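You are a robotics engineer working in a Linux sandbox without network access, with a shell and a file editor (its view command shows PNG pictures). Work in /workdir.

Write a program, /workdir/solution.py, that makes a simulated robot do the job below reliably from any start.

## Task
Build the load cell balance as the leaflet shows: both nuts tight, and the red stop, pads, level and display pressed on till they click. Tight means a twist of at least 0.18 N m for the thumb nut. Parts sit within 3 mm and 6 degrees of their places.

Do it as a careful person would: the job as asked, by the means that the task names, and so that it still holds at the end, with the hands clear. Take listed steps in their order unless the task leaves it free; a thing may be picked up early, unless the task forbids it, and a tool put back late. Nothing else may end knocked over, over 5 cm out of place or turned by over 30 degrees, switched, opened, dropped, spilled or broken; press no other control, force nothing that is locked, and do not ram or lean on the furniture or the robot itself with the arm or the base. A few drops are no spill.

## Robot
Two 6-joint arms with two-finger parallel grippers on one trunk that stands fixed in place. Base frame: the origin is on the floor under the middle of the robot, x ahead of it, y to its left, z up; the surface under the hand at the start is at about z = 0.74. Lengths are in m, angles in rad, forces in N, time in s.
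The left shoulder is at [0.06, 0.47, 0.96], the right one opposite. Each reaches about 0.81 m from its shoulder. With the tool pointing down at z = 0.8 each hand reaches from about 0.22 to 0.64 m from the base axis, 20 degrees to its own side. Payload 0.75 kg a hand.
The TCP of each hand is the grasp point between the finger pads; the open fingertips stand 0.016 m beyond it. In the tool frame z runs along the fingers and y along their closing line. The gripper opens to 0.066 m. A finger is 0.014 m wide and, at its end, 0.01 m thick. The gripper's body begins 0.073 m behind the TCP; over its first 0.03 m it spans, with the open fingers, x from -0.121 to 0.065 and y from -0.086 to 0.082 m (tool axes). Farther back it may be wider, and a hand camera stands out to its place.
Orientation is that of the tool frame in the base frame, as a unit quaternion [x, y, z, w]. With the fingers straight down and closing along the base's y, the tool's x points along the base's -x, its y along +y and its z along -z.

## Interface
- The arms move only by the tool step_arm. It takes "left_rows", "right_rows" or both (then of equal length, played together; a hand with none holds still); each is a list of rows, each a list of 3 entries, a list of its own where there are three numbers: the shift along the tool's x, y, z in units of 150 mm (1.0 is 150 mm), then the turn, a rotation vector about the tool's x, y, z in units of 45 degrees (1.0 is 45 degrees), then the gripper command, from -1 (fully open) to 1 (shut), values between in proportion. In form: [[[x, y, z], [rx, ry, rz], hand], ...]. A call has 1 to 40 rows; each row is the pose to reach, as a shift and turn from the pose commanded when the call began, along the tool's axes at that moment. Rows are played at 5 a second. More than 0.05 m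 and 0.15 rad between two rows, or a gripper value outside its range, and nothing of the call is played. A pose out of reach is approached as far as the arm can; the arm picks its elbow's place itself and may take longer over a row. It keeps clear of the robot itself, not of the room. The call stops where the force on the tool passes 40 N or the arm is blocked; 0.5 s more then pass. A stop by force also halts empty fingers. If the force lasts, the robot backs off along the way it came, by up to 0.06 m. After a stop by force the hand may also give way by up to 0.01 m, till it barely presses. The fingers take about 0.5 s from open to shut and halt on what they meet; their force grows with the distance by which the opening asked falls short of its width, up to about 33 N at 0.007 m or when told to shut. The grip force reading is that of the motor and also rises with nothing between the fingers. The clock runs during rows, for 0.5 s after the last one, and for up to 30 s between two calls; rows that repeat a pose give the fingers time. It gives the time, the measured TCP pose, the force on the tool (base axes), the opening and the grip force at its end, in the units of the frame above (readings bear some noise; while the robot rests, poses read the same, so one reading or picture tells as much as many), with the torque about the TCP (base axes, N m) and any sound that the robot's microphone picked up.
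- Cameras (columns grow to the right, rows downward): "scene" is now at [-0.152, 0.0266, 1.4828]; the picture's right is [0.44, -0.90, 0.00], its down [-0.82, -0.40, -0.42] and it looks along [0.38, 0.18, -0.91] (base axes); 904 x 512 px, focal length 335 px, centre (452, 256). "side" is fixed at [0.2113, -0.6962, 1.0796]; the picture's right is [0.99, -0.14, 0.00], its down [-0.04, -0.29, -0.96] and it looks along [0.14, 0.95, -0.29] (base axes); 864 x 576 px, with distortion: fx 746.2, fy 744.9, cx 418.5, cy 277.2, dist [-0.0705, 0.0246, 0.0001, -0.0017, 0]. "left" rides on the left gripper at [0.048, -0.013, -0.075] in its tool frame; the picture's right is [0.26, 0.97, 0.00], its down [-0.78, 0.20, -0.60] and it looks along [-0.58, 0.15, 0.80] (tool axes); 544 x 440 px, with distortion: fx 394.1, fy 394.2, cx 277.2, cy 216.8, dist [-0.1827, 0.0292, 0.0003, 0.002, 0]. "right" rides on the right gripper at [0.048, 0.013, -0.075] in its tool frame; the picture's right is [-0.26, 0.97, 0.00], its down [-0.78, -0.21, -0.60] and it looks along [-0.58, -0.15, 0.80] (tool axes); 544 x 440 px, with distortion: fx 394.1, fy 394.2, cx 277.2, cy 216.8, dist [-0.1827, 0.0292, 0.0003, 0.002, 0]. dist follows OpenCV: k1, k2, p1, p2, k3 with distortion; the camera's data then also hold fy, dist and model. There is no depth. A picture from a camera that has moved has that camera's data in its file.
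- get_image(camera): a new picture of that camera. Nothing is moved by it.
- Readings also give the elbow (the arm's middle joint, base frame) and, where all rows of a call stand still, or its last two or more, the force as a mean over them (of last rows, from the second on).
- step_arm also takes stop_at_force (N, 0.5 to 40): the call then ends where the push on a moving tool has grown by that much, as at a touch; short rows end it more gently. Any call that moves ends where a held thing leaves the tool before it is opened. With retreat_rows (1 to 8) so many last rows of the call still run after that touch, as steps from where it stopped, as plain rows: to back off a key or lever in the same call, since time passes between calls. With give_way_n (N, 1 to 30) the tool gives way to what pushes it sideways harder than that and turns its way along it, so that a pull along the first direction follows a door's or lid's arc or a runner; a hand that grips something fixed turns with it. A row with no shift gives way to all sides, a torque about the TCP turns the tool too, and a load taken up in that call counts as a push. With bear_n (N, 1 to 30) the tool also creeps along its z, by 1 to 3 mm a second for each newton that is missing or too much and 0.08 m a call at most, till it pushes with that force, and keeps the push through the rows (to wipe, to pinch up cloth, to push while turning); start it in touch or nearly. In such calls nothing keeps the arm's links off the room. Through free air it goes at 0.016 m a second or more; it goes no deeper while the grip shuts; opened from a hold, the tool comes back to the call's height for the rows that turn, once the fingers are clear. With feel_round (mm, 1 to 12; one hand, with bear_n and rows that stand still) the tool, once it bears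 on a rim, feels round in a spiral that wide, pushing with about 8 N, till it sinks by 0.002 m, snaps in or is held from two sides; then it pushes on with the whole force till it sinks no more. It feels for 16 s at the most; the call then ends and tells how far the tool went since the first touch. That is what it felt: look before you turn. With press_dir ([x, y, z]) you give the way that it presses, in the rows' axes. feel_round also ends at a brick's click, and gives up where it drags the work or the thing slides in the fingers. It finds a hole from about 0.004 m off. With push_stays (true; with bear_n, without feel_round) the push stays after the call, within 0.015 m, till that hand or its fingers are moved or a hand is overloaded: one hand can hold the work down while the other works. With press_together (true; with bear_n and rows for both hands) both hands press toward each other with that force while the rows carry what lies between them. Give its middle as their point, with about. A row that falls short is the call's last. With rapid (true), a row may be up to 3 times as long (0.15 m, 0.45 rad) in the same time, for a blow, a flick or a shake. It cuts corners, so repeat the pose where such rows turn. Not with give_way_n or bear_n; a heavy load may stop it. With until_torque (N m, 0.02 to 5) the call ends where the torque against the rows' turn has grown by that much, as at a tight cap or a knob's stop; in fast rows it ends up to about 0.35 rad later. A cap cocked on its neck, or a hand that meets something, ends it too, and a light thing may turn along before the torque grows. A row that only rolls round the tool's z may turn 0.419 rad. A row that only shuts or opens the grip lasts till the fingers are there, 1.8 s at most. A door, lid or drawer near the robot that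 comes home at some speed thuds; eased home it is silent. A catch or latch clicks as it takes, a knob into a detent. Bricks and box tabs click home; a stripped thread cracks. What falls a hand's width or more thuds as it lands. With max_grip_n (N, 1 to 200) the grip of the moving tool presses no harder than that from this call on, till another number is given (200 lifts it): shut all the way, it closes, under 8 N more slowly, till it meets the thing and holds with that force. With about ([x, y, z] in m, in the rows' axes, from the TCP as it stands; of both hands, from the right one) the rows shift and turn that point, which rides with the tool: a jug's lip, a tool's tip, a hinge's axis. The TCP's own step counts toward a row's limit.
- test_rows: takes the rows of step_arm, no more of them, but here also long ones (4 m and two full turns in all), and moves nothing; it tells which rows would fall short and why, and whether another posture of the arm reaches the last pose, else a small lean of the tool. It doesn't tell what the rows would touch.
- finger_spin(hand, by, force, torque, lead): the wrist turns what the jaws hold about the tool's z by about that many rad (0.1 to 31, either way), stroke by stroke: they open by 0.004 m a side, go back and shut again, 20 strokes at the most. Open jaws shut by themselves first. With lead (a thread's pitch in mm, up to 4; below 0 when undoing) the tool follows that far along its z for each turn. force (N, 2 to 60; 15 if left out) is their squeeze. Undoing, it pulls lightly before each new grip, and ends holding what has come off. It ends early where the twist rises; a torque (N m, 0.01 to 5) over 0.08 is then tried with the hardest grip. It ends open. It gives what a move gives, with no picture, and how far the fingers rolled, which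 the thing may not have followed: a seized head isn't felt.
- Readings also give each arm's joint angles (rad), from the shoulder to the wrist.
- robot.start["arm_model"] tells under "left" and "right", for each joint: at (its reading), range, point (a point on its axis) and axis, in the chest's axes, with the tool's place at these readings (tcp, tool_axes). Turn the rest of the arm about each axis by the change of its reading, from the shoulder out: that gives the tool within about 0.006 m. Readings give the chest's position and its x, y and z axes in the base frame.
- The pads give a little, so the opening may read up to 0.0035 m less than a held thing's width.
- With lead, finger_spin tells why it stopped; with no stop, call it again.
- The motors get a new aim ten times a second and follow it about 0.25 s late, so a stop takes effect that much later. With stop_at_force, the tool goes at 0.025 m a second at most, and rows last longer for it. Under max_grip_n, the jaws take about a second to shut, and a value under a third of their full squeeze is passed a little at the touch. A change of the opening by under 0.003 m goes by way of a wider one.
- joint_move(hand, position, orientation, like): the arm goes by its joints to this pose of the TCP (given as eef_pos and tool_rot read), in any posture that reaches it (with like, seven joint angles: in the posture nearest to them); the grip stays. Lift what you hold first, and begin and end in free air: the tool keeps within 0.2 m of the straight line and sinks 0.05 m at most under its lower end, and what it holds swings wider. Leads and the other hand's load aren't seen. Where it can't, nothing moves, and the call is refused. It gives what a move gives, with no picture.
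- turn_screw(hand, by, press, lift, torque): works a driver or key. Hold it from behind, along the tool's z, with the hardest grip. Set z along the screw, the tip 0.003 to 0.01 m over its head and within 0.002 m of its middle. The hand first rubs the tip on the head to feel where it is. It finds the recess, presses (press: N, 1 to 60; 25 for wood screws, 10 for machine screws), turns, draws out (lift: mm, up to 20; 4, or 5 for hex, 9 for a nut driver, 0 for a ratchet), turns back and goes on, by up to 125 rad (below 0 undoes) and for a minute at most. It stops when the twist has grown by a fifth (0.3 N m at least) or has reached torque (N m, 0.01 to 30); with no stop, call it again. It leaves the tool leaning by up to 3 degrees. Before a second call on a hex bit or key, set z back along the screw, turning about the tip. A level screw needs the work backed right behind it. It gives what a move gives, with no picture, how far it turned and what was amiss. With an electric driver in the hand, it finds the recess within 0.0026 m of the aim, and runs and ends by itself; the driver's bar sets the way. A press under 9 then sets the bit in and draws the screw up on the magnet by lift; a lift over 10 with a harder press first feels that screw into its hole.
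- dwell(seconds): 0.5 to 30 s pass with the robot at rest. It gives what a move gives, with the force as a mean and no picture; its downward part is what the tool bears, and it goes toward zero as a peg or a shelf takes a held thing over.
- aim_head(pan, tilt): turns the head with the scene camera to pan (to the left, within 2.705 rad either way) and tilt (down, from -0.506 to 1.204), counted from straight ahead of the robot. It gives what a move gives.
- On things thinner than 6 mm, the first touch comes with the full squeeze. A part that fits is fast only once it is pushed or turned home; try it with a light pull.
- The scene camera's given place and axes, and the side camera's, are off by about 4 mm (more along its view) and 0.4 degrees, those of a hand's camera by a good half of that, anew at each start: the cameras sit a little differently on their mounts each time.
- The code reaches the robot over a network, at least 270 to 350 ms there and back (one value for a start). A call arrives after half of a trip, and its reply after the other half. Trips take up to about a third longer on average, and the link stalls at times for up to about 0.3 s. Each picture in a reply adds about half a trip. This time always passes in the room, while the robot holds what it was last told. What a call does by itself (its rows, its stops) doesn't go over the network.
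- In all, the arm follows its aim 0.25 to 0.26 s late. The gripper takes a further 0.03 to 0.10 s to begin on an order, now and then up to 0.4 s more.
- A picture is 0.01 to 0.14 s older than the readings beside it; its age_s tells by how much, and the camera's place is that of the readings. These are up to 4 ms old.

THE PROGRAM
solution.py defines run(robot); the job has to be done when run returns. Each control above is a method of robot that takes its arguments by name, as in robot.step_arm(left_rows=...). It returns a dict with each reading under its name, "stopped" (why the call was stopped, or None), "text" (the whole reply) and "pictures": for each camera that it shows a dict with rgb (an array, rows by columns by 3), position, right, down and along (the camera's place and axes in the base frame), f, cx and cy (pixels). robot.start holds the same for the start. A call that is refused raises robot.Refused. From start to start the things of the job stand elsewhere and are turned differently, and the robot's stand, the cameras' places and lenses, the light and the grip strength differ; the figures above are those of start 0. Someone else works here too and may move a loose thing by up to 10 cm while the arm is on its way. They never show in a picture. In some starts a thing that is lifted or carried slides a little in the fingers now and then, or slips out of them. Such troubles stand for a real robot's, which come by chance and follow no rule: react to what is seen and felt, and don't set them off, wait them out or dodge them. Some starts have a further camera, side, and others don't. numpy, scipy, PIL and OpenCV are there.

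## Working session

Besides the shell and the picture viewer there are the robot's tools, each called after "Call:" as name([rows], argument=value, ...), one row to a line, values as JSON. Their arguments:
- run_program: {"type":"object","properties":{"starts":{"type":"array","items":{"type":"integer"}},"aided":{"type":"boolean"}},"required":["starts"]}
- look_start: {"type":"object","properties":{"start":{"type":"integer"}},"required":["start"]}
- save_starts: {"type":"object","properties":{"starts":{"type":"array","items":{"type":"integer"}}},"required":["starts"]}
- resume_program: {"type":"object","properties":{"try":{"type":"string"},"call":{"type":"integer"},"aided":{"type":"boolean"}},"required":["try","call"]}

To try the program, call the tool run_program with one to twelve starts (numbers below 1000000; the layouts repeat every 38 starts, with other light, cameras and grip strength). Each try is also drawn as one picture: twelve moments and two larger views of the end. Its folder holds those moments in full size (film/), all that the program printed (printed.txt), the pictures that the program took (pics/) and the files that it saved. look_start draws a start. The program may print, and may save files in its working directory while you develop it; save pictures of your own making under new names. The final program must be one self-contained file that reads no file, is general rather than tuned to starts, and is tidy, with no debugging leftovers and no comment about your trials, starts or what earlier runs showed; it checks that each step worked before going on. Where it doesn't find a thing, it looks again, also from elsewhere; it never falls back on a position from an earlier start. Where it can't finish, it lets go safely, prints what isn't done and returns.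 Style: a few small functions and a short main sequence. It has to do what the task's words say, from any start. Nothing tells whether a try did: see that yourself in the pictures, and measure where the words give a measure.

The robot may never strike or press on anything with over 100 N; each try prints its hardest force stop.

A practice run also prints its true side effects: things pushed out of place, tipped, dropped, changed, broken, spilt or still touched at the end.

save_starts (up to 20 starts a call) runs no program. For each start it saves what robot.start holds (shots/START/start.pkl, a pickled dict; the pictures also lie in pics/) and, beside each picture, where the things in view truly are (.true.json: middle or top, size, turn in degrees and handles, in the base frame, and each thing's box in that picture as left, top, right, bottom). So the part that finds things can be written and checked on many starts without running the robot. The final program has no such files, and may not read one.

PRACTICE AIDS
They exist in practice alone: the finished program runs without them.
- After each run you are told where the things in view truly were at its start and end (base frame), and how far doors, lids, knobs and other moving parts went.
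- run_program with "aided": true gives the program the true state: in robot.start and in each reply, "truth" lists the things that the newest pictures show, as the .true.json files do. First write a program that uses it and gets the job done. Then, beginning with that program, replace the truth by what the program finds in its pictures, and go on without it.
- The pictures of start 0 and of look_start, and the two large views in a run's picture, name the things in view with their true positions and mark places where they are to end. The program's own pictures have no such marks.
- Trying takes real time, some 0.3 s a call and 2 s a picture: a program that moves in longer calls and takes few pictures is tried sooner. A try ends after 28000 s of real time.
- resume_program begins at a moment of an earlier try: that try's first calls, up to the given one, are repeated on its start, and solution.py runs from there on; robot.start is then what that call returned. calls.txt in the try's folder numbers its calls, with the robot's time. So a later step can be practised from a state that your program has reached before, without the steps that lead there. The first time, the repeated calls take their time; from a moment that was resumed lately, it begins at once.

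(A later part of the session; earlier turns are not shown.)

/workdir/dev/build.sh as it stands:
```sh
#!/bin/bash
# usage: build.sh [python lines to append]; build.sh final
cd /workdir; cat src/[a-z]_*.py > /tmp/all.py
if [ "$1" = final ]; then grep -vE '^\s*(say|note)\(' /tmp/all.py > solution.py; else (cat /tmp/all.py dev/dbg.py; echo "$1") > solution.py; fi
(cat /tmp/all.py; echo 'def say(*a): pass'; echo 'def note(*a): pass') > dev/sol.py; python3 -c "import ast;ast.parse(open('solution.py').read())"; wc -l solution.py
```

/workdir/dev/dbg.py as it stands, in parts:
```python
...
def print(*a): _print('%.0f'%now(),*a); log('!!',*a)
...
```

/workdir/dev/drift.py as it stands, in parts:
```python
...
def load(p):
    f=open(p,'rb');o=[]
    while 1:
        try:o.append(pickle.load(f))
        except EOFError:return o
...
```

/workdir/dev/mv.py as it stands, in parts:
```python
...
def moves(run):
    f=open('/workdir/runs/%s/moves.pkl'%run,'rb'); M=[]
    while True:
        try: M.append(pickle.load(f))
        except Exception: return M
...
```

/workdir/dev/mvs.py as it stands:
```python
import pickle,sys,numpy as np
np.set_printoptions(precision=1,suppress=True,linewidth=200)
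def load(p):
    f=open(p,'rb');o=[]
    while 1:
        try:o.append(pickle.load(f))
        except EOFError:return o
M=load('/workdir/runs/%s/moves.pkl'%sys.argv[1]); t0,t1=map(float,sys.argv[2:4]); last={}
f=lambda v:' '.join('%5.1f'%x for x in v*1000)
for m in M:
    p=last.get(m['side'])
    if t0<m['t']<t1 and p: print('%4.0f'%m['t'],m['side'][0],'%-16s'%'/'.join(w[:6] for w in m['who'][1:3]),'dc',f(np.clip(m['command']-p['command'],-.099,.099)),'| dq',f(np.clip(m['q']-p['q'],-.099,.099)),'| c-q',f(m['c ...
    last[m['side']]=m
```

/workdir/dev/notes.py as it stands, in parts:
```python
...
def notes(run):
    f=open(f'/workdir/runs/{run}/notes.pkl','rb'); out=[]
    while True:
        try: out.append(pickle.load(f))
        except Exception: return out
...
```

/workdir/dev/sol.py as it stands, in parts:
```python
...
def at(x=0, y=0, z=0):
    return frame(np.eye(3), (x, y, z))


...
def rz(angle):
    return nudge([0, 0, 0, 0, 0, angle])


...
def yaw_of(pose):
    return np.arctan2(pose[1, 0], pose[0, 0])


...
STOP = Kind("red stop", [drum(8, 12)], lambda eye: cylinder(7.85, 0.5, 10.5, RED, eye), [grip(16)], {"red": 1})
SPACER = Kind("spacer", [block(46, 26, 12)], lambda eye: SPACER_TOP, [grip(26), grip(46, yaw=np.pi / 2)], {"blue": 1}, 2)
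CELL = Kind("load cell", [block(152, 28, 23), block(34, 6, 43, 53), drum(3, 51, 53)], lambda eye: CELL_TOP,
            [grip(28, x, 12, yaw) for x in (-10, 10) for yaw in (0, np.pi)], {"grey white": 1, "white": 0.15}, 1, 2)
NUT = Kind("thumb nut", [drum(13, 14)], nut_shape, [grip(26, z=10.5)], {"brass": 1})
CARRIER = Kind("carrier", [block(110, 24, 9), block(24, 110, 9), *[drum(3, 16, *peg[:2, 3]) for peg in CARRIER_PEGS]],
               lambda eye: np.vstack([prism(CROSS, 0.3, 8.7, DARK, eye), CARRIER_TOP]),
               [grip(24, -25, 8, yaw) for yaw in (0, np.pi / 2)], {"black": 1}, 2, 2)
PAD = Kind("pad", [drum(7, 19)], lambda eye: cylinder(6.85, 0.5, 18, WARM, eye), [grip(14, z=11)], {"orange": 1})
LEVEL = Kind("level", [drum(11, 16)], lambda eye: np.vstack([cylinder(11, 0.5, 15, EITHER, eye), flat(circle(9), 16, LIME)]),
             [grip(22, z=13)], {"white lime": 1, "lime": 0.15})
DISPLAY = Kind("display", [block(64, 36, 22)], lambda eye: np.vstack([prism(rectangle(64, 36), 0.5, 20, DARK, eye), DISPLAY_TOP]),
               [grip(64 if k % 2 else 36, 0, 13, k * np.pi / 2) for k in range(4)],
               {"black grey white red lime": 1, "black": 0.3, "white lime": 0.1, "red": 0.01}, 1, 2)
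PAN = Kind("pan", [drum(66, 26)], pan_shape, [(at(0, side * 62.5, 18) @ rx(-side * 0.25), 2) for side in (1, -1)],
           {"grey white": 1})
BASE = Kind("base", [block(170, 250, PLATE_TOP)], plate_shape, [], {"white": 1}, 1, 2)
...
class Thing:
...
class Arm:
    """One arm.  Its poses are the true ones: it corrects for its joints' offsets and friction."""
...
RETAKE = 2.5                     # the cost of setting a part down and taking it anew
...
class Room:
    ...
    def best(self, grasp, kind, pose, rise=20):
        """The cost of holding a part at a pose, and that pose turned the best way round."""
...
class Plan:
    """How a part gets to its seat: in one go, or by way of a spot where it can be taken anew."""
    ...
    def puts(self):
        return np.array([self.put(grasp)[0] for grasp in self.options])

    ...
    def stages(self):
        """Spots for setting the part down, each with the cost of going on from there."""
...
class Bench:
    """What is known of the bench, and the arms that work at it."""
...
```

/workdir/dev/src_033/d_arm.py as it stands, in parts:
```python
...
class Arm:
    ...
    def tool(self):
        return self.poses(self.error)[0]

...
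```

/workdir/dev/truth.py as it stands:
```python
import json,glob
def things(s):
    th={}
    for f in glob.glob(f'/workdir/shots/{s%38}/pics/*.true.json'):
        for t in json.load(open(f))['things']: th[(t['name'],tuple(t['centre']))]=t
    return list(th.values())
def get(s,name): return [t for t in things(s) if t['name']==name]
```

```bash
cd /workdir; dev/py dev/notes.py 0 33/135:302,305,306,308,309,314; dev/py dev/mvs.py 033_start135 2790 2835 | cut -c1-150; grep -h "pan off\|pushed" runs/03[123]*/log.txt | cut -c1-120 | head -120
```

```text
2792 r move/push_p      dc  -1.6  30.5  35.3   6.8 -65.3 -14.9 | dq  -0.2  26.3  26.6   3.8 -58.0 -10.4 | c-q  -1.9  -8.1   5.5   5.8 -11.8  -6.1 | [ 
2794 r creep/settle     dc   4.2   7.4 -11.4  -6.9  18.4   8.5 | dq   1.1   5.6   2.0  -0.3   5.3   0.9 | c-q   1.1  -6.3  -7.9  -0.8   1.3   1.5 | [ 
2796 r push_p/centre    dc  -0.0   0.0   0.0   0.0  -0.0  -0.0 | dq   1.0   0.1   0.1  -0.1  -0.4   1.0 | c-q   0.2  -6.4  -8.0  -0.7   1.8   0.5 | [ 
2797 r push_p/centre    dc   0.0   0.0  -0.0  -0.0   0.0   0.0 | dq  -0.4   0.1   0.1   1.8  -1.5   0.7 | c-q   0.6  -6.5  -8.1  -2.4   3.3  -0.2 | [ 
2800 r move/push_p      dc   1.0 -82.5 -40.8  -7.8  70.9  17.5 | dq   0.9 -39.4 -34.3  -7.7  69.1  17.9 | c-q   0.6 -49.6 -14.6  -2.5   5.0  -0.5 | [ 
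2804 r travel/view_f    dc  99.0  99.0 -99.0 -99.0  99.0 -99.0 | dq  99.0  99.0 -99.0 -99.0  99.0 -99.0 | c-q   2.2 -31.7   7.5   0.6  -7.2   0.8 | [ 
2810 r travel/push_p    dc  99.0 -99.0  99.0 -99.0 -99.0 -99.0 | dq  99.0 -99.0  99.0 -99.0 -99.0 -99.0 | c-q   0.4 -52.1   5.4  -3.7  -9.4   0.2 | [ 
2813 r move/push_p      dc  -1.9  75.0  32.6  -6.5 -62.7  13.1 | dq   0.1  17.5  39.4  -4.9 -64.5   8.4 | c-q  -1.7   5.4  -1.5  -5.3  -7.6   4.9 | [ 
2815 r creep/settle     dc  -0.7   6.1  -4.2   4.1  -1.3  -1.0 | dq   3.2  16.2  -2.0   5.2   2.5   1.9 | c-q  -5.6  -4.6  -3.7  -6.5 -11.4   2.0 | [ 
2818 r creep/settle     dc  -2.0   2.4  -2.0   5.2   0.0  -7.0 | dq   0.8   3.2   1.4   4.9  -2.7  -6.7 | c-q  -8.5  -5.4  -7.1  -6.1  -8.7   1.7 | [ 
2820 r creep/settle     dc  -2.1 -54.6   1.4   4.9   0.8  -0.1 | dq  -7.6 -10.4  -1.1  -2.8 -11.2   0.6 | c-q  -3.0 -49.6  -4.6   1.6   3.3   1.0 | [ 
2824 r creep/settle     dc   5.0  49.8  -1.1  -2.8   9.5   1.8 | dq   2.0   8.2   3.0  -4.1  13.2   5.4 | c-q   0.0  -7.9  -8.7   2.9  -0.3  -2.5 | [ 
2827 r creep/settle     dc  -3.0 -49.5   3.0  -4.1  -8.4   0.3 | dq   0.1  -8.4  -1.1  -3.4  -8.8  -2.7 | c-q  -3.1 -49.0  -4.5   2.2   0.1   0.5 | [ 
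2828 r push_p/centre    dc   0.0   0.0   0.0   0.0   0.0  -0.0 | dq  -3.4  -1.0   0.1   5.5  -1.5  -4.8 | c-q   0.3 -48.0  -4.6  -3.3   1.6   5.3 | [ 
2830 r push_p/centre    dc   0.0   0.0   0.0   0.0   0.0   0.0 | dq   0.4  -1.0   1.3  -2.6  -2.0   3.5 | c-q  -0.2 -46.9  -5.9  -0.7   3.6   1.8 | [ 
2832 r move/push_p      dc   1.8 -40.3 -43.1   9.0  72.5 -16.8 | dq   1.2 -39.8 -32.9   1.2  70.0  -7.2 | c-q   0.4 -47.4 -16.1   7.1   6.1  -7.9 | [ 
  pan off [-1.54 -3.08] 0.78 2.38 (434.0 -46.0 837.0 50.0) (436.0 -42.0 808.0 90.0)
  pushed right 0.0 [ 0.41  0.15 -1.4 ] 4.3
  pan off [0.16 1.09] -1.17 1.68 (436.0 -41.0 835.0 51.0) (436.0 -42.0 808.0 90.0)
  pan off [-1.51 10.2 ] 1.82 4.5 (434.0 68.0 837.0 95.0) (437.0 58.0 808.0 -89.0)
  pushed right 0.13 [0.61 1.1  0.1 ] 5.6
  pan off [1.34 1.03] 0.01 1.46 (438.0 59.0 835.0 93.0) (437.0 58.0 808.0 -89.0)
  pan off [-1.76  7.45] 1.64 4.5 (434.0 64.0 837.0 43.0) (437.0 57.0 808.0 -91.0)
  pushed right 0.17 [ 0.1   0.7  -1.72] 5.1
  pan off [ 1.98 -0.54] 0.03 1.4 (438.0 57.0 835.0 41.0) (437.0 57.0 808.0 -91.0)
  pushed right 0.35 [ 0.25  0.22 -1.95] 5.3
  pan off [-0.55  1.09] -0.67 1.17 (435.0 58.0 835.0 42.0) (437.0 57.0 808.0 -91.0)
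  pan off [-0.24  3.21] 1.21 3.14 (386.0 61.0 836.0 78.0) (386.0 58.0 808.0 -90.0)
  pushed right 0.0 [-0.07  0.51  1.2 ] 4.3
  pan off [-0.14 -0.27] 0.11 1.48 (386.0 57.0 835.0 78.0) (386.0 58.0 808.0 -90.0)
  pan off [-3.36  6.25] 1.47 4.93 (481.0 65.0 837.0 -111.0) (485.0 59.0 808.0 90.0)
  pushed right 0.44 [-0.31  0.14  1.17] 5.5
  pan off [0.68 0.35] -1.15 1.29 (485.0 59.0 835.0 -113.0) (485.0 59.0 808.0 90.0)
  pan off [-2.63  3.79] 1.06 3.98 (433.0 60.0 837.0 62.0) (436.0 56.0 808.0 -90.0)
  pushed right 0.35 [-0.73  0.67 -0.21] 4.8
  pan off [0.58 0.15] -1.1 1.26 (436.0 56.0 835.0 61.0) (436.0 56.0 808.0 -90.0)
  pan off [-6.22  6.82] 1.1 5.16 (378.0 114.0 837.0 -123.0) (385.0 108.0 808.0 90.0)
  pushed right 0.44 [-0.58  1.13 -0.98] 5.4
  pan off [0.43 0.7 ] -0.93 1.34 (385.0 109.0 835.0 -125.0) (385.0 108.0 808.0 90.0)
  pan off [-4.82  0.33] 2.36 2.83 (431.0 57.0 838.0 -1.0) (437.0 57.0 808.0 89.0)
  pushed right 0.26 [-0.7   0.05 -3.95] 6.0
  pan off [-0.13  0.1 ] 0.23 1.38 (436.0 57.0 835.0 0.0) (437.0 57.0 808.0 89.0)
  pan off [ 2.49 -1.68] -1.36 1.03 (438.0 56.0 835.0 -7.0) (436.0 58.0 808.0 90.0)
  pushed left 0.0 [-0.46  0.06  0.49] 6.1
  pan off [-1.26 -0.17] -1.55 1.62 (435.0 58.0 835.0 -7.0) (436.0 58.0 808.0 90.0)
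  pan off [1.21 3.76] 0.98 3.13 (494.0 11.0 837.0 -32.0) (494.0 7.0 808.0 92.0)
  pushed right 0.0 [ 0.18 -0.42 -1.07] 5.0
  pan off [-0.07 -0.05] -0.51 1.32 (493.0 6.0 835.0 -32.0) (494.0 7.0 808.0 92.0)
  pan off [ 1.8  -6.81] 1.24 2.49 (436.0 153.0 838.0 -160.0) (435.0 160.0 808.0 90.0)
  pushed left 0.0 [-0.11 -0.46 -0.53] 6.0
  pan off [-1.67  0.74] -1.35 1.2 (433.0 161.0 835.0 -162.0) (435.0 160.0 808.0 90.0)
  pushed left 0.0 [-0.03  0.58  0.21] 6.1
  pan off [-1.08  0.19] -1.73 1.05 (433.0 160.0 835.0 -163.0) (435.0 160.0 808.0 90.0)
  pan off [-0.14 -1.9 ] -0.64 1.08 (437.0 4.0 835.0 39.0) (438.0 6.0 808.0 90.0)
  pushed right 0.0 [ 0.1  -0.76 -1.74] 5.5
  pan off [-0.2  -1.31] -0.41 1.32 (437.0 4.0 835.0 40.0) (438.0 6.0 808.0 90.0)
  pan off [0.1  1.94] -0.12 1.4 (435.0 59.0 835.0 42.0) (435.0 58.0 808.0 -90.0)
  pushed right 0.04 [0.12 0.37 1.8 ] 5.7
  pan off [-0.14  0.46] 0.3 1.33 (435.0 58.0 835.0 42.0) (435.0 58.0 808.0 -90.0)
  pan off [2.46 8.71] 1.47 4.97 (390.0 -84.0 837.0 -134.0) (388.0 -92.0 808.0 -90.0)
  pushed right 0.0 [-0.18 -0.21 -0.29] 5.8
  pan off [ 0.07 -0.51] -0.5 1.89 (387.0 -94.0 835.0 -134.0) (388.0 -92.0 808.0 -90.0)
  pan off [ 0.43 -1.11] -0.84 1.25 (485.0 6.0 835.0 136.0) (485.0 7.0 808.0 90.0)
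  pan off [-0.06  2.14] -0.65 1.72 (436.0 -41.0 835.0 151.0) (436.0 -42.0 808.0 -90.0)
  pushed right 0.0 [-0.14  0.18 -1.24] 4.2
  pan off [-0.22 -0.87] -1.06 1.37 (436.0 -44.0 835.0 151.0) (436.0 -42.0 808.0 -90.0)
  pan off [-0.66  6.25] 1.59 4.5 (433.0 16.0 837.0 -149.0) (434.0 10.0 808.0 -90.0)
  pushed right 0.0 [-1.02  0.19 -0.29] 5.8
  pan off [-0.21 -0.24] -0.35 1.57 (433.0 10.0 835.0 -149.0) (434.0 10.0 808.0 -90.0)
  pan off [1.   1.65] -1.88 1.4 (437.0 -42.0 835.0 -43.0) (436.0 -44.0 808.0 -91.0)
  pushed right 0.0 [ 0.12 -0.09  0.95] 4.9
  pan off [ 0.2  -0.46] -1.55 1.51 (436.0 -44.0 835.0 -43.0) (436.0 -44.0 808.0 -91.0)
  pan off [0.79 1.83] -1.17 1.36 (386.0 -90.0 835.0 113.0) (386.0 -92.0 808.0 90.0)
  pushed right 0.0 [0.1  0.43 0.11] 4.4
  pan off [ 0.16 -0.19] -1.14 1.11 (386.0 -92.0 835.0 113.0) (386.0 -92.0 808.0 90.0)
  pan off [1.57 8.56] 1.39 4.65 (487.0 -35.0 837.0 -26.0) (486.0 -43.0 808.0 92.0)
  pushed right 0.0 [ 1.03  0.51 -1.01] 5.7
  pan off [ 0.88 -0.52] -0.71 1.78 (486.0 -44.0 835.0 -26.0) (486.0 -43.0 808.0 92.0)
  pan off [0.79 7.5 ] 1.73 4.23 (490.0 14.0 837.0 -28.0) (490.0 7.0 808.0 92.0)
  pushed right 0.04 [-0.74  0.21 -0.59] 4.9
  pan off [ 1.18 -0.59] -0.85 1.21 (491.0 6.0 835.0 -30.0) (490.0 7.0 808.0 92.0)
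  pan off [-6.02  7.76] 0.72 5.04 (379.0 116.0 837.0 82.0) (386.0 109.0 808.0 90.0)
  pushed right 0.35 [-0.43  0.17 -0.2 ] 5.9
  pan off [-0.26 -1.15] -1.38 1.02 (385.0 108.0 835.0 84.0) (386.0 109.0 808.0 90.0)
  pan off [-0.35 -1.61] -0.81 1.28 (437.0 4.0 835.0 39.0) (438.0 6.0 808.0 90.0)
  pan off [ 1.26 -1.63] -0.82 0.86 (389.0 104.0 835.0 -90.0) (388.0 106.0 808.0 -89.0)
  pushed right 0.35 [ 0.27 -0.5  -0.46] 4.8
  pan off [ 0.39 -0.85] -0.46 1.15 (388.0 105.0 835.0 -90.0) (388.0 106.0 808.0 -89.0)
  pan off [ 2.24 -0.2 ] -1.51 0.83 (437.0 107.0 835.0 0.0) (436.0 107.0 808.0 90.0)
  pushed left 0.0 [-0.15  0.14 -1.19] 6.1
  pan off [-0.87 -0.1 ] -1.74 2.0 (435.0 107.0 835.0 0.0) (436.0 107.0 808.0 90.0)
  pan off [2.41 3.56] 1.01 3.79 (388.0 9.0 837.0 47.0) (386.0 6.0 808.0 89.0)
  pushed right 0.0 [ 0.23 -0.51  1.05] 4.6
  pan off [ 0.29 -0.5 ] -0.78 1.47 (386.0 5.0 835.0 46.0) (386.0 6.0 808.0 89.0)
  pan off [1.42 9.56] 1.41 4.36 (487.0 -28.0 837.0 -12.0) (487.0 -37.0 808.0 90.0)
  pushed right 0.0 [-0.16  0.45  1.38] 5.4
  pan off [-2.31 -0.75] -0.58 1.79 (484.0 -38.0 835.0 -10.0) (487.0 -37.0 808.0 90.0)
  pushed right 0.0 [2.06 0.38 2.93] 5.1
  pan off [-2.07  7.85] 2.42 4.65 (488.0 15.0 837.0 -29.0) (491.0 7.0 808.0 90.0)
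  pushed right 0.17 [-0.42 -0.16 -0.07] 5.8
  pan off [2.9  0.75] -1.16 1.15 (493.0 7.0 835.0 -32.0) (491.0 7.0 808.0 90.0)
  pushed right 0.0 [ 0.85 -0.05  1.05] 5.6
  pan off [1.19 0.25] -1.33 0.89 (491.0 7.0 835.0 -31.0) (491.0 7.0 808.0 90.0)
  pan off [0.55 7.97] 0.5 3.04 (487.0 65.0 837.0 -112.0) (487.0 58.0 808.0 90.0)
  pushed right 0.26 [-1.62 -1.01 -1.85] 5.9
  pan off [-1.18 -1.72] -1.03 1.03 (486.0 56.0 835.0 -108.0) (487.0 58.0 808.0 90.0)
  pushed right 0.04 [ 0.29 -0.43 -1.34] 5.0
  pan off [ 0.63 -0.06] -1.28 0.76 (487.0 57.0 835.0 -108.0) (487.0 58.0 808.0 90.0)
  pan off [1.2  2.56] -0.8 1.76 (435.0 -40.0 835.0 152.0) (435.0 -42.0 808.0 -90.0)
  pushed right 0.0 [-0.37 -0.21  0.84] 5.9
  pan off [-0.23  0.35] -1.12 1.69 (434.0 -42.0 835.0 152.0) (435.0 -42.0 808.0 -90.0)
```

View /tmp/n.png

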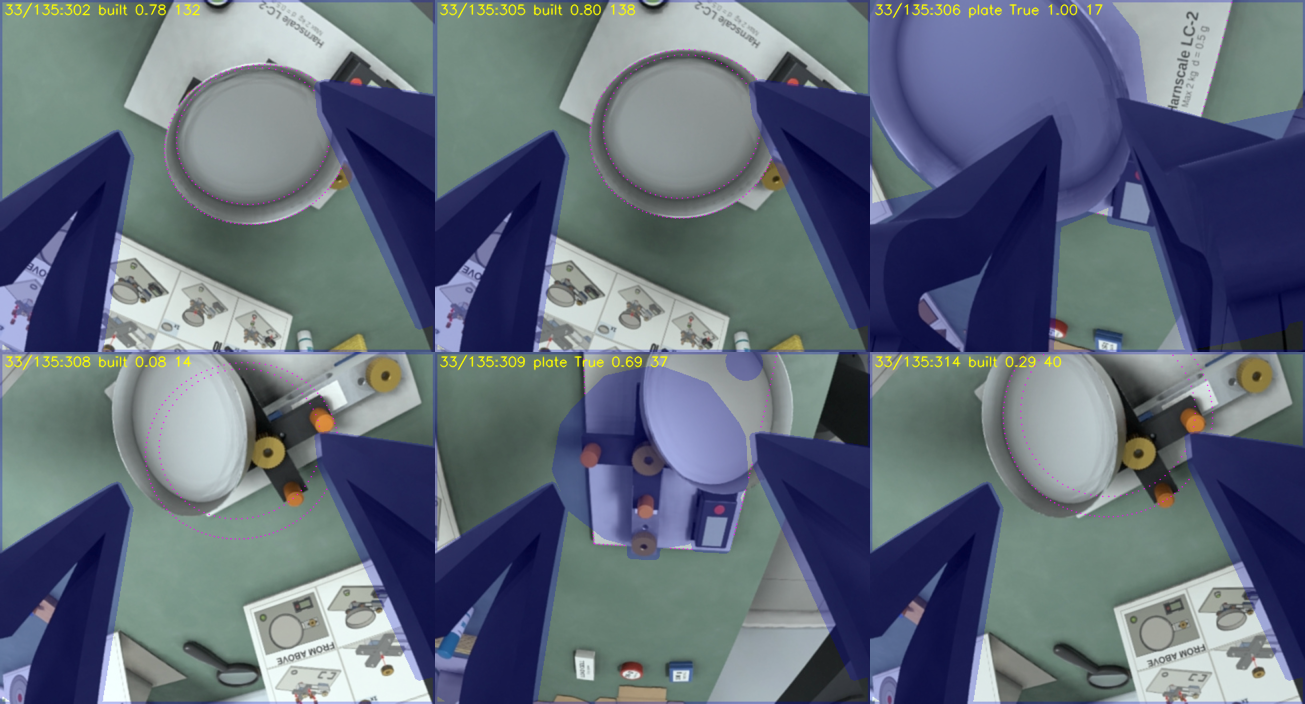

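```bash
cd /workdir; cat > dev/pan2.py <<'E'
import glob,pickle,sys,numpy as np
np.set_printoptions(precision=0,suppress=True,linewidth=200)
for p in sys.argv[1:]:
  for r in sorted(glob.glob('/workdir/runs/%03d_*'%int(p))):
    f=open(r+'/notes.pkl','rb'); N=[]
    while True:
        try: d=pickle.load(f); d.pop('jpg'); N.append(d)
        except Exception: break
    k=next((i for i,d in enumerate(N) if d['kind']=='pan' and d['tag']=='built'),None)
    if k is None: continue
    def g(d,n):
        t=[t for t in d['truth'] if t['name']==n]; return t[0] if t else None
    c=next(g(d,'pan carrier') for d in N[:k+1][::-1] if g(d,'pan carrier'))
    d=N[k-2]; tool=min(d['tools'],key=lambda t:np.linalg.norm(t[:3,3]-np.array(c['centre'])*1000))
    a,b=g(d,'round pan'),g(N[k],'round pan')
    o=lambda t:(np.array(t['centre'])-c['centre'])*1000
    print(r.split('/')[-1],'tool',tool[:3,3]-np.array(c['centre'])*1000,'z',(tool[:3,2]*100),'held',o(a),a['tilt'],'after',o(b),b['tilt'])
E
python3 dev/pan2.py 32 33
```

```text
032_start102 tool [-78. -16.  58.] z [ 24.   6. -97.] held [-1.  4. 43.] 1 after [ 0.  4. 29.] 2
032_start103 tool [-52. -28.  58.] z [ 21.  13. -97.] held [ 1. -5. 43.] 1 after [ 1. -7. 30.] 3
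032_start111 tool [-63.   5.  60.] z [ 25.   0. -97.] held [-2. -2. 43.] 1 after [-1. -2. 27.] 0
032_start112 tool [-48. -32.  57.] z [ 21.  12. -97.] held [-3.  2. 43.] 1 after [ 0.  1. 27.] 0
032_start113 tool [-55.  25.  59.] z [ 24.  -7. -97.] held [ 1.  8. 43.] 1 after [ 2.  8. 29.] 4
032_start136 tool [-65. -13.  57.] z [ 24.   7. -97.] held [-1. -1. 43.] 1 after [ 0. -1. 27.] 0
032_start145 tool [-67.  21.  57.] z [ 23.  -8. -97.] held [-5.  3. 41.] 1 after [ 0.  1. 27.] 0
032_start77 tool [-64.   1.  59.] z [ 25.   0. -97.] held [-1.  6. 44.] 1 after [-1.  6. 29.] 3
032_start79 tool [-52.  20.  58.] z [ 24.  -6. -97.] held [-1.  2. 42.] 1 after [ 1.  2. 27.] 0
032_start86 tool [-61.  15.  58.] z [ 24.  -6. -97.] held [ 0.  4. 42.] 1 after [ 0.  2. 27.] 0
032_start97 tool [-70.  17.  56.] z [ 24.  -2. -97.] held [-1.  5. 41.] 2 after [ 1.  8. 29.] 3
033_start102 tool [-76. -17.  58.] z [ 23.   7. -97.] held [-1.  5. 40.] 1 after [ 0.  7. 29.] 3
033_start110 tool [-51. -46.  56.] z [ 14.  20. -97.] held [-7.  5. 41.] 1 after [-7.  7. 29.] 5
033_start111 tool [-61.   4.  56.] z [ 25.   0. -97.] held [ 0. -4. 41.] 1 after [-1. -2. 27.] 0
033_start114 tool [-50. -40.  55.] z [ 13.  20. -97.] held [ 0. -3. 41.] 1 after [ 1. -2. 27.] 0
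033_start127 tool [ -1. -64.  59.] z [ 35.  21. -91.] held [ 1. -2. 43.] 1 after [ 1.  0. 27.] 0
033_start128 tool [-62.  15.  61.] z [ 24.  -6. -97.] held [ 4.  4. 40.] 1 after [ 2.  3. 29.] 2
033_start135 tool [-66. -11.  56.] z [ 24.  -1. -97.] held [-2.  8. 41.] 1 after [ 0.  9. 29.] 4
033_start140 tool [-64. -11.  58.] z [ 23.   6. -97.] held [-4.  7. 41.] 1 after [-3.  8. 29.] 4
033_start144 tool [-49. -32.  59.] z [ 12.  26. -96.] held [-4.  2. 42.] 1 after [ 0.  7. 29.] 3
033_start145 tool [-62.  22.  61.] z [ 24.  -6. -97.] held [ 0.  3. 45.] 0 after [ 0.  2. 27.] 0
```

```bash
cd /workdir; dev/py dev/mvs.py 033_start122 722 742 | cut -c1-140; echo; dev/py dev/mvs.py 033_start122 790 808 | cut -c1-140; ls runs/033_start122/film; python3 - <<'E'
import pickle,numpy as np
np.set_printoptions(precision=2,suppress=True,linewidth=200)
f=open('/workdir/runs/033_start122/moves.pkl','rb');M=[]
while 1:
    try:M.append(pickle.load(f))
    except EOFError:break
for m in M:
    if 798<m['t']<808 or 730<m['t']<741: print(round(m['t']),m['who'][1:3],m['q'],m['force'],m['angles'])
E
grep -v "^$" runs/033_start122/calls.txt | sed -n 325,332p | cut -c1-200
```

```text
 725 l move/pick        dc   0.1  60.0  18.6  -4.5 -64.4   1.1 | dq   0.6  50.0   6.0  -4.9 -60.9   6.3 | c-q  -2.4   4.8   2.5  -3.1 -12.0 
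 727 l creep/settle     dc  -0.1   0.6  -8.3   2.3   1.9  -0.3 | dq   0.4   0.3  -0.1  -3.2   1.3  11.0 | c-q  -2.9   5.0  -5.7   2.5 -11.3 
 729 l creep/settle     dc   4.4   5.6  -0.1  -3.2  -2.1  -0.3 | dq   0.9   1.3  -1.1  -3.3   1.3   1.9 | c-q   0.5   9.3  -4.7   2.6 -14.6 
 731 l creep/settle     dc   1.0   5.4  -1.1  -3.3   0.3   2.8 | dq   0.8   0.1   0.6  -1.2  -5.1   0.2 | c-q   0.7  14.6  -6.4   0.5  -9.3 
 732 l creep/settle     dc  -2.9   4.3   0.6  -1.2  -0.9   1.0 | dq   0.3   1.4  -1.8  -0.7   2.4   0.7 | c-q  -2.5  17.6  -3.9  -0.1 -12.6 
 734 l creep/settle     dc   0.2   0.9  -1.8  -0.7   2.8   0.5 | dq   0.5   1.8  -2.5  -1.4   4.6  -1.4 | c-q  -2.8  16.7  -3.2   0.7 -14.4 
 736 l pick/mount       dc   0.0  -3.8  -0.0  -0.0   2.1   0.0 | dq   0.7   0.4  -0.4  -2.6  -0.5   3.9 | c-q  -3.5  12.4  -2.9   3.3 -11.8 
 741 l free_h/insist    dc   3.7 -68.6  -8.2   2.7  75.5 -10.2 | dq  -0.3 -51.2 -10.4   8.1  66.9 -14.6 | c-q   0.5  -5.0  -0.6  -2.1  -3.2 

 800 l travel/approa    dc -99.0  99.0 -99.0   3.9 -99.0  99.0 | dq -99.0  99.0 -99.0   0.8 -99.0  99.0 | c-q  -3.1  -5.1 -11.5   1.9   0.3 
 803 l move/approa      dc -16.9  99.0 -17.8   0.2 -81.2 -57.4 | dq -17.7  99.0 -19.6   1.3 -72.7 -54.3 | c-q  -2.3  -5.0  -9.7   0.9  -8.2 
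 806 l move/pick        dc  -0.3  46.4  19.1   0.1 -55.3   0.8 | dq   0.1  30.6   4.9  -0.6 -35.4   4.1 | c-q  -2.7  10.9   4.6   1.6 -28.1 
 807 l free_h/insist    dc   0.0   0.0  -0.0  -0.0  -0.0  -0.0 | dq  -0.3   0.2  -0.3  -0.0   0.2  -0.3 | c-q  -2.4  10.7   4.9   1.6 -28.2 
00_0s.png
01_45s.png
02_79s.png
03_132s.png
04_195s.png
05_281s.png
06_391s.png
07_541s.png
08_741s.png
09_818s.png
10_920s.png
11_1022s.png
731 ['creep', 'settle'] [-1.11  0.81  1.53 -0.04  0.82  0.57] [-0.5, 4.3, 9.1] [1.114, 0.614, 0.0, 1.724, 0.037, 0.826, -0.572]
732 ['creep', 'settle'] [-1.11  0.81  1.53 -0.04  0.83  0.57] [0.8, 0.2, 8.5] [1.114, 0.614, 0.0, 1.724, 0.038, 0.826, -0.572]
734 ['creep', 'settle'] [-1.11  0.81  1.53 -0.04  0.83  0.57] [-3.3, 9.9, 7.3] [1.112, 0.616, 0.0, 1.721, 0.038, 0.831, -0.572]
736 ['pick', 'mount'] [-1.11  0.81  1.52 -0.04  0.83  0.57] [-0.8, 4.8, 8.4] [1.112, 0.616, 0.0, 1.721, 0.04, 0.831, -0.574]
800 ['travel', 'approach'] [-1.17  0.82  1.22 -0.03  1.11  0.56] [-5.4, 13.3, 0.2] [1.166, 0.627, 0.0, 1.414, 0.03, 1.115, -0.557]
803 ['move', 'approach'] [-1.18  0.93  1.2  -0.03  1.04  0.5 ] [-3.3, 9.6, 4.3] [1.183, 0.738, 0.0, 1.396, 0.03, 1.042, -0.504]
806 ['move', 'pick'] [-1.18  0.97  1.2  -0.03  1.01  0.51] [1.2, 0.4, 8.3] [1.183, 0.77, 0.0, 1.4, 0.03, 1.007, -0.504]
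807 ['free_hand', 'insist'] [-1.18  0.97  1.2  -0.03  1.01  0.51] [0.9, -0.5, 8.6] [1.183, 0.77, 0.0, 1.4, 0.03, 1.007, -0.506]
325 726.9 s step_arm
326 728.9 s step_arm
327 731.0 s step_arm
328 732.4 s step_arm
329 734.5 s step_arm
330 735.9 s step_arm
331 738.8 s step_arm
332 739.8 s joint_move
```

View /workdir/runs/033_start122/film.png

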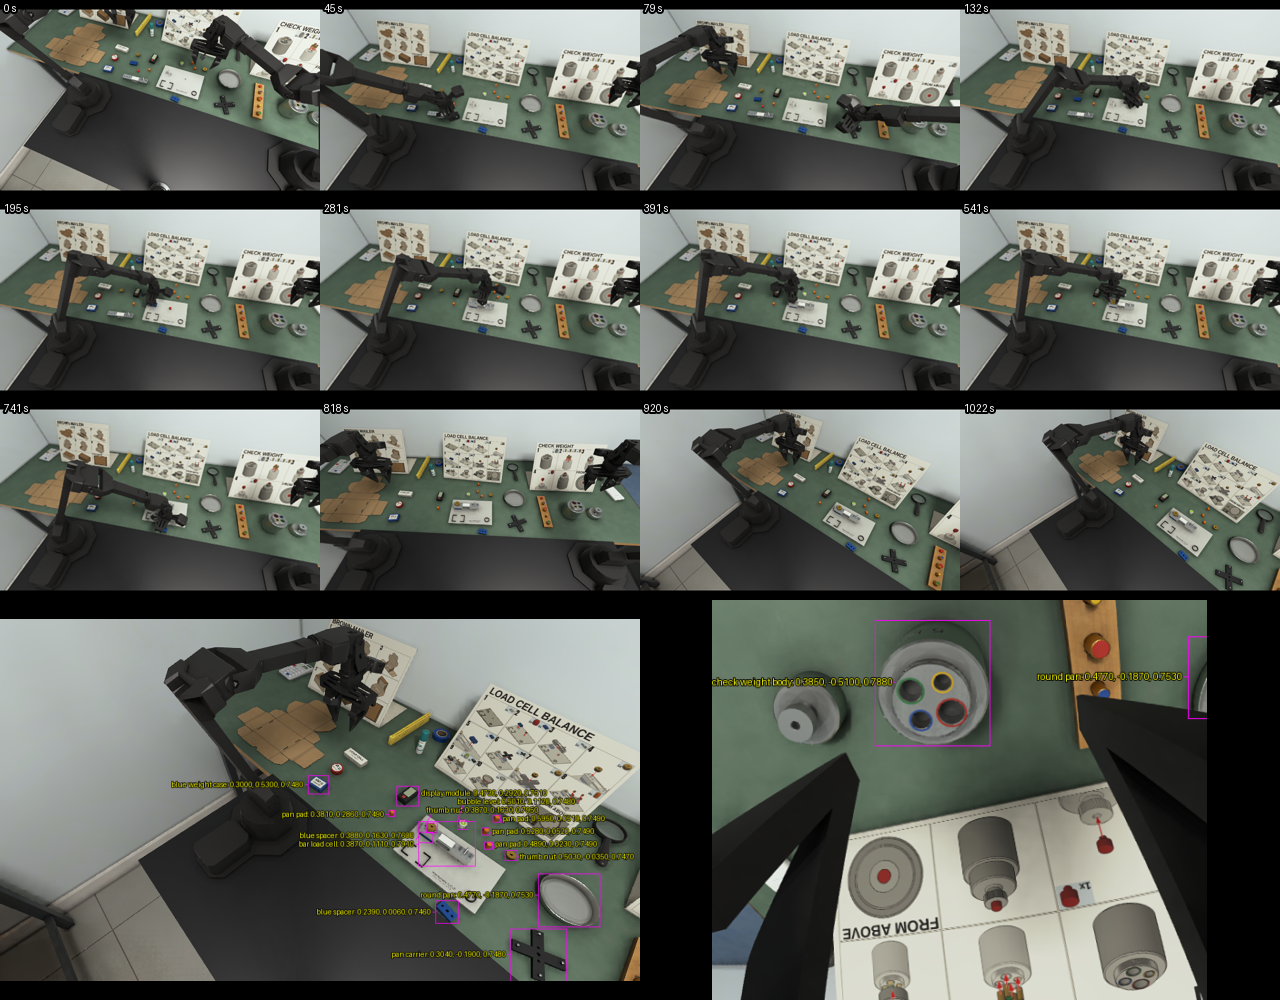

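```bash
cd /workdir; cat dev/plan_off.py | head -50; grep -n "^  display\|staging" runs/032_start136/log.txt | tail -8;  grep -n "^  display\|staging" runs/031_start98/log.txt | tail -8
dev/build.sh '
def run(robot):
    b=Bench(robot); a=b.arms[0]
    def test(pose):
        start=a.shoulder@forward(a.q); steps=[twist(inv(start)@p) for p in (at(z=60)@pose,pose)]
        rows=[[list(s[:3]/150),list(s[3:]/(np.pi/4)),1-2*40/66] for s in steps]
        return robot.test_rows(left_rows=rows)["text"]
    for x in (270,255,245,235,225):
      for yaw in (0,-np.pi/2):
        for z in (759,765,775):
          t=test(at(x,100,z)@rz(yaw)@DOWN); log(x,round(yaw,1),z,t.replace("\n"," | ")[:400])
'
```

```text
from viz import *
from truth import things
import time, types
NAMES={'blue spacer':SPACER,'bar load cell':CELL,'pan carrier':CARRIER,'round pan':PAN,'overload stop':STOP,'thumb nut':NUT,'bubble level':LEVEL,'display module':DISPLAY,'pan pad':PAD}
def tpose(t): return at(t['centre'][0]*1000,t['centre'][1]*1000,TABLE)@rz(np.radians(t['yaw']))
def fake(s):
    class R: start=None
    R.start=pickle.load(open(f'shots/{s}/start.pkl','rb')); T=things(s)
    b=Bench(R); b.loose=[Thing(NAMES[t['name']],tpose(t)) for t in T if t['name'] in NAMES]
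    b.plate=find_base(View(R.start['pictures']['scene']))
    B=[t for t in T if 'balance base' in t['name']]
    b.plate=at(round((b.plate[0,3]-15)/50)*50+15,round((b.plate[1,3]-30)/50)*50+30,754)
    if B: b.plate=at(*tpose(B[0])[:2,3],754)
    b.clutter[:,:int((b.plate[0,3]-135-150)/3)]+=2; b.clutter[:,int((b.plate[0,3]+230-150)/3):]+=2
    return b
if __name__=='__main__':
  for s in map(int,sys.argv[1:]):
    b=fake(s); t0=time.time(); out=[]
    for st in STEPS:
        o=st.name+':'; th=None
        for k in range(9):
            if not any(t.kind is st.kind for t in b.loose): o+='-'; break
            try: plan,g=choose(b,k<5)
            except Trouble: o+='FAIL'; break
            th=plan.thing
            o+='%s%s%d%s%s'%('' if plan.due else '['+th.kind.name+']',g.arm.side[0].upper(),round(np.degrees(g.lean)),'s%.1f'%g.skew if g.skew else '','w' if g.width in (46,64) else '')
            g.hold=rz(-g.skew)@g.hold; g.skew=0
            c,to,seated=plan.onward(g)
            if seated: b.loose.remove(th); break
            o+='>(%d,%d)'%tuple(to[:2,3]); th.pose=to
        b.built[st.name]=Thing(st.kind,b.seat(st)); out.append(o)
        if 'FAIL' in o or '-'==o[-1]: b.loose=[t for t in b.loose if any(t.kind is x.kind for x in b.to_do)]
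    print(s,b.plate[:2,3].round(),'%.0fs'%(time.time()-t0),' '.join(out).replace('first ','').replace('second ','').replace('pad ','p').replace('red ','').replace('load ',''),flush=True)
98:  staging [ 462. -122.  740.]
491:  staging [ 399. -128.  740.]
511:  display display right 40 0 64 [618. -59.]
513:  display display right 40 0 64 [617. -57.]
519:  staging [392.97  10.69 754.  ]
520:  display display left 5 0 64 [393.  11.]
526:  staging [405. 214. 740.]
527:  display display left 0 0 36 [405. 214.]
77:  staging [519. 190. 740.]
443:  display display right 35 0 64 [609. -47.]
445:  display display right 30 0 64 [610. -48.]
458:  display display right 40 0 64 [618. -38.]
460:  display display right 40 0 64 [618. -40.]
1561 solution.py
```

Call:
run_program(starts=[122], aided=true)

```text
start 122: the program ran to its end; ended at 9 s after 30 calls; force stops 0; side effects: none; picture: runs/034_start122/film.png
truly, at the start (base frame, m): blue spacer middle [0.398, 0.402, 0.746], turned -83.0 degrees; bar load cell middle [0.285, 0.336, 0.765], turned -86.0 degrees; blue spacer middle [0.243, 0.076, 0.746], turned -99.0 degrees; pan carrier middle [0.304, -0.19, 0.748], turned 22.0 degrees; round pan middle [0.477, -0.187, 0.753], turned 20.0 degrees; overload stop middle [0.353, 0.35, 0.746], turned 40.0 degrees; thumb nut middle [0.472, 0.403, 0.747], turned -129.0 degrees; thumb nut middle [0.503, -0.035, 0.747], turned -97.0 degrees; bubble level middle [0.501, 0.112, 0.748], turned 83.0 degrees; display module middle [0.473, 0.292, 0.751], turned 176.0 degrees; pan pad middle [0.528, 0.052, 0.749], turned 48.0 degrees; pan pad middle [0.489, 0.023, 0.749], turned -121.0 degrees; pan pad middle [0.595, 0.051, 0.749], turned 24.0 degrees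; pan pad middle [0.381, 0.286, 0.749], turned -16.0 degrees; balance base middle [0.365, 0.08, 0.768], turned -90.0 degrees; red weight tin middle [0.395, 0.535, 0.748], turned -102.0 degrees
truly, at the end (base frame, m): blue spacer middle [0.398, 0.402, 0.746], turned -83.0 degrees; bar load cell middle [0.285, 0.336, 0.765], turned -86.0 degrees; blue spacer middle [0.243, 0.076, 0.746], turned -99.0 degrees; pan carrier middle [0.304, -0.19, 0.748], turned 22.0 degrees; round pan middle [0.477, -0.187, 0.753], turned 20.0 degrees; overload stop middle [0.353, 0.35, 0.746], turned 40.0 degrees; thumb nut middle [0.472, 0.403, 0.747], turned -129.0 degrees; thumb nut middle [0.503, -0.035, 0.747], turned -97.0 degrees; bubble level middle [0.501, 0.112, 0.748], turned 83.0 degrees; display module middle [0.473, 0.292, 0.751], turned 176.0 degrees; pan pad middle [0.528, 0.052, 0.749], turned 48.0 degrees; pan pad middle [0.489, 0.023, 0.749], turned -121.0 degrees; pan pad middle [0.595, 0.051, 0.749], turned 24.0 degrees; pan pad middle [0.381, 0.286, 0.749], turned -16.0 degrees; balance base middle [0.365, 0.08, 0.768], turned -90.0 degrees; red weight tin middle [0.395, 0.535, 0.748], turned -102.0 degrees
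```

```bash
cd /workdir; cut -c1-330 runs/034_start122/log.txt
```

```text
270 0 759 every row is in reach
270 0 765 every row is in reach
270 0 775 every row is in reach
270 -1.6 759 every row is in reach
270 -1.6 765 every row is in reach
270 -1.6 775 every row is in reach
255 0 759 every row is in reach
255 0 765 every row is in reach
255 0 775 every row is in reach
255 -1.6 759 every row is in reach
255 -1.6 765 every row is in reach
255 -1.6 775 every row is in reach
245 0 759 every row is in reach
245 0 765 every row is in reach
245 0 775 every row is in reach
245 -1.6 759 left hand would fall short: row 2 (row 2: the arm would meet the robot's body; short by 0.004 m and 0.0 rad; no clear posture reaches the last pose from here; it does with the tool turned by [0.0, 0.262, 0.0] rad about the base axes)
245 -1.6 765 every row is in reach
245 -1.6 775 every row is in reach
235 0 759 every row is in reach
235 0 765 every row is in reach
235 0 775 every row is in reach
235 -1.6 759 left hand would fall short: row 2 (row 2: the arm would meet the robot's body; short by 0.009 m and 0.0 rad; no clear posture reaches the last pose from here; it does with the tool turned by [0.0, 0.262, 0.0] rad about the base axes)
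235 -1.6 765 every row is in reach
235 -1.6 775 every row is in reach
225 0 759 left hand would fall short: row 2 (row 2: the arm would meet the robot's body; short by 0.006 m and 0.0 rad; no clear posture reaches the last pose from here; it does with the tool turned by [-0.192, 0.192, 0.0] rad about the base axes)
225 0 765 every row is in reach
225 0 775 every row is in reach
225 -1.6 759 left hand would fall short: row 2 (row 2: the arm would meet the robot's body; short by 0.055 m and 0.0 rad; no clear posture reaches the last pose from here; it does with the tool turned by [0.0, 0.262, 0.0] rad about the base axes)
225 -1.6 765 left hand would fall short: row 2 (row 2: the arm would meet the robot's body; short by 0.049 m and 0.0 rad; no clear posture reaches the last pose from here; it does with the tool turned by [0.0, 0.262, 0.0] rad about the base axes)
225 -1.6 775 left hand would fall short: row 2 (row 2: the arm would meet the robot's body; short by 0.039 m and 0.0 rad; no clear posture reaches the last pose from here; it does with the tool turned by [0.0, 0.262, 0.0] rad about the base axes)
```

```bash
cd /workdir; dev/build.sh >/dev/null; cat > dev/state.py <<'E'
from viz import *
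import sol
K={k.name:k for k in (STOP,SPACER,CELL,NUT,CARRIER,PAD,LEVEL,DISPLAY,PAN,BASE)}
def state(run,name):
    d=pickle.load(open(f'/workdir/runs/{run}/{name}.pkl','rb')); b=Bench.__new__(Bench); b.arms=[]; b.held=None; b.misses=[]; b.snags=[]; b.arm=None
    for s in d['arms']:
        a=Arm.__new__(Arm); a.__dict__.update(s); b.arms.append(a)
    b.plate,b.clutter=d['plate'],d['clutter']; b.loose=[Thing(K[k],p) for k,p in d['loose']]; b.built={n:Thing(K[k],p) for n,(k,p) in d['built'].items()}
    return b
def name(g): return '%s%d/%d'%(g.arm.side[0],round(np.degrees(g.lean)),g.width)
E
cat > /tmp/t.py <<'E'
from state import *
b=state('033_start98','level'); th=[t for t in b.loose if t.kind is DISPLAY][0]
print(b.plate[:3,3], [a.error[12:15] for a in b.arms])
th.pose=at(459,-143,740)@rz(np.radians(30)); p=Plan(b,th)
print([(name(g),round(c,1)) for c,g in zip(p.puts,p.options) if c<np.inf])
for c,s in p.stages: print(round(c,1),s[:3,3].round(),round(np.degrees(yaw_of(s))),end='; ')
print()
useful=[g for c,g in zip(p.puts,p.options) if c<p.puts.min()+RETAKE]
for c,s in p.stages[:14]:
    print(round(c,1),s[:3,3].round(),round(np.degrees(yaw_of(s))),[(name(g),round(p.room.best(g,DISPLAY,s)[0],1)) for g in p.options if p.room.best(g,DISPLAY,s)[0]<np.inf and g.arm.side=='right'][:8])
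cv2.imwrite('/tmp/n.png',cv2.resize(np.clip((np.maximum(p.room.known,p.room.clutter)-740)*3+60*(p.room.clutter>741),0,255).astype(np.uint8),None,fx=2,fy=2))
E
dev/py /tmp/t.py
```

```text
[454.702  37.687 754.   ] [array([-16.867,   5.279,   0.869]), array([-9.298,  4.909,  0.324])]
[('l0/36', np.float64(0.1)), ('l2/36', np.float64(0.1)), ('l5/36', np.float64(0.1)), ('l7/36', np.float64(0.1)), ('l10/36', np.float64(0.2)), ('l15/36', np.float64(0.4)), ('l20/36', np.float64(0.6)), ('l25/36', np.float64(1.0)), ('l30/36', np.float64(2.0)), ('l35/36', np.float64(4.0)), ('l40/36', np.float64(7.0)), ('l-8/36', np.float64(0.1)), ('l-16/36', np.float64(0.5)), ('l0/64', np.float64(20.1)), ('l2/64', np.float64(20.1)), ('l5/64', np.float64(20.1)), ('l7/64', np.float64(20.2)), ('l10/64', np.float64(20.2)), ('l15/64', np.float64(20.4)), ('l20/64', np.float64(20.6)), ('l25/64', np.float64(21.0)), ('l30/64', np.float64(22.0)), ('l35/64', np.float64(24.0)), ('l40/64', np.float64(27.0)), ('l45/64', np.float64(30.9)), ('l-8/64', np.float64(20.1)), ('l-16/64', np.float64(20.4)), ('l0/36', np.float64(0.6)), ('l2/36', np.float64(0.6)), ('l5/36', np.float64(0.6)), ('l7/36', np.float64(0.7)), ('l10/36', np.float64(0.9)), ('l-8/36', np.float64(0.6)), ('l-16/36', np.float64(0.7)), ('l0/64', np.float64(20.5)), ('l2/64', np.float64(20.6)), ('l5/64', np.float64(20.6)), ('l7/64', np.float64(20.6)), ('l10/64', np.float64(20.8)), ('l15/64', np.float64(21.3)), ('l20/64', np.float64(21.9)), ('l25/64', np.float64(23.1)), ('l-8/64', np.float64(20.6)), ('l-16/64', np.float64(20.7))]
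2.6 [456. 220. 740.] -30; 2.6 [519. 220. 740.] -30; 2.6 [393. 220. 740.] -30; 2.6 [393. 220. 740.] -60; 2.6 [519. 220. 740.] 0; 2.6 [456. 220. 740.] -60; 2.6 [456. 220. 740.] 0; 2.6 [519. 220. 740.] -60; 2.6 [393. 220. 740.] 0; 2.6 [393. 220. 740.] -90; 2.7 [519. 220. 740.] 30; 2.7 [456. 220. 740.] -90; 2.7 [456. 220. 740.] 30; 2.7 [519. 220. 740.] -90; 2.7 [393. 220. 740.] 30; 2.8 [393. 220. 740.] -120; 2.8 [519. 220. 740.] 60; 2.8 [456. 220. 740.] -120; 2.8 [456. 220. 740.] 60; 2.8 [519. 220. 740.] -120; 2.8 [393. 220. 740.] 60; 2.9 [393. 220. 740.] -150; 3.0 [519. 220. 740.] 90; 3.0 [456. 220. 740.] -150; 3.0 [456. 220. 740.] 90; 3.0 [519. 220. 740.] -150; 3.0 [393. 220. 740.] 90; 3.1 [456. 220. 740.] 150; 3.1 [519. 220. 740.] 150; 3.1 [393. 220. 740.] 150; 3.1 [393. 220. 740.] 120; 3.1 [519. 220. 740.] 180; 3.1 [456. 220. 740.] 120; 3.1 [456. 220. 740.] 180; 3.1 [519. 220. 740.] 120; 3.1 [393. 220. 740.] 180; 3.3 [594. 184. 740.] -60; 3.5 [594. 184. 740.] -30; 3.5 [594. 184. 740.] 0; 4.0 [594. 184. 740.] 180; 4.1 [594. 184. 740.] 120; 4.9 [594. 184. 740.] 30; 7.2 [594. 184. 740.] -150; 9.8 [594. 184. 740.] 150; 9.9 [594. 184. 740.] -90; 32.5 [597.  37. 740.] 0; 32.5 [597.  37. 740.] 30; 32.5 [597.  37. 740.] 60; 32.5 [597.  37. 740.] 90; 32.5 [597.  37. 740.] 120; 32.5 [597.  37. 740.] 150; 32.5 [597.  37. 740.] 180; 32.5 [597.  37. 740.] -150; 32.5 [597.  37. 740.] -120; 32.5 [597.  37. 740.] -90; 32.5 [597.  37. 740.] -60; 32.5 [597.  37. 740.] -30; 32.5 [597. -26. 740.] 0; 32.5 [597. -26. 740.] 30; 32.5 [597. -26. 740.] 60; 32.5 [597. -26. 740.] 90; 32.5 [597. -26. 740.] 120; 32.5 [597. -26. 740.] 150; 32.5 [597. -26. 740.] 180; 32.5 [597. -26. 740.] -150; 32.5 [597. -26. 740.] -120; 32.5 [597. -26. 740.] -90; 32.5 [597. -26. 740.] -60; 32.5 [597. -26. 740.] -30;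 32.5 [ 459. -143.  740.] 0; 32.5 [ 459. -143.  740.] 30; 32.5 [ 459. -143.  740.] 60; 32.5 [ 459. -143.  740.] 90; 32.5 [ 459. -143.  740.] 120; 32.5 [ 459. -143.  740.] 150; 32.5 [ 459. -143.  740.] 180; 32.5 [ 459. -143.  740.] -150; 32.5 [ 459. -143.  740.] -120; 32.5 [ 459. -143.  740.] -90; 32.5 [ 459. -143.  740.] -60; 32.5 [ 459. -143.  740.] -30; 32.5 [ 399. -146.  740.] 0; 32.5 [ 399. -146.  740.] 30; 32.5 [ 399. -146.  740.] 60; 32.5 [ 399. -146.  740.] 90; 32.5 [ 399. -146.  740.] 120; 32.5 [ 399. -146.  740.] 150; 32.5 [ 399. -146.  740.] 180; 32.5 [ 399. -146.  740.] -150; 32.5 [ 399. -146.  740.] -120; 32.5 [ 399. -146.  740.] -90; 32.5 [ 399. -146.  740.] -60; 32.5 [ 399. -146.  740.] -30; 32.5 [594. 184. 740.] 60; 32.5 [594. 184. 740.] 90; 32.5 [594. 184. 740.] -120; 32.5 [397.   7. 754.] 91; 32.5 [397.   7. 754.] -89; 32.5 [385.  17. 754.] 61; 32.5 [385.  17. 754.] 91; 32.5 [385.  17. 754.] 121; 32.5 [385.  17. 754.] -119; 32.5 [385.  17. 754.] -89; 32.5 [385.  17. 754.] -59; 
2.6 [456. 220. 740.] -30 []
2.6 [519. 220. 740.] -30 []
2.6 [393. 220. 740.] -30 []
2.6 [393. 220. 740.] -60 []
2.6 [519. 220. 740.] 0 []
2.6 [456. 220. 740.] -60 []
2.6 [456. 220. 740.] 0 []
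2.6 [519. 220. 740.] -60 []
2.6 [393. 220. 740.] 0 []
2.6 [393. 220. 740.] -90 []
2.7 [519. 220. 740.] 30 []
2.7 [456. 220. 740.] -90 []
2.7 [456. 220. 740.] 30 []
2.7 [519. 220. 740.] -90 []
```

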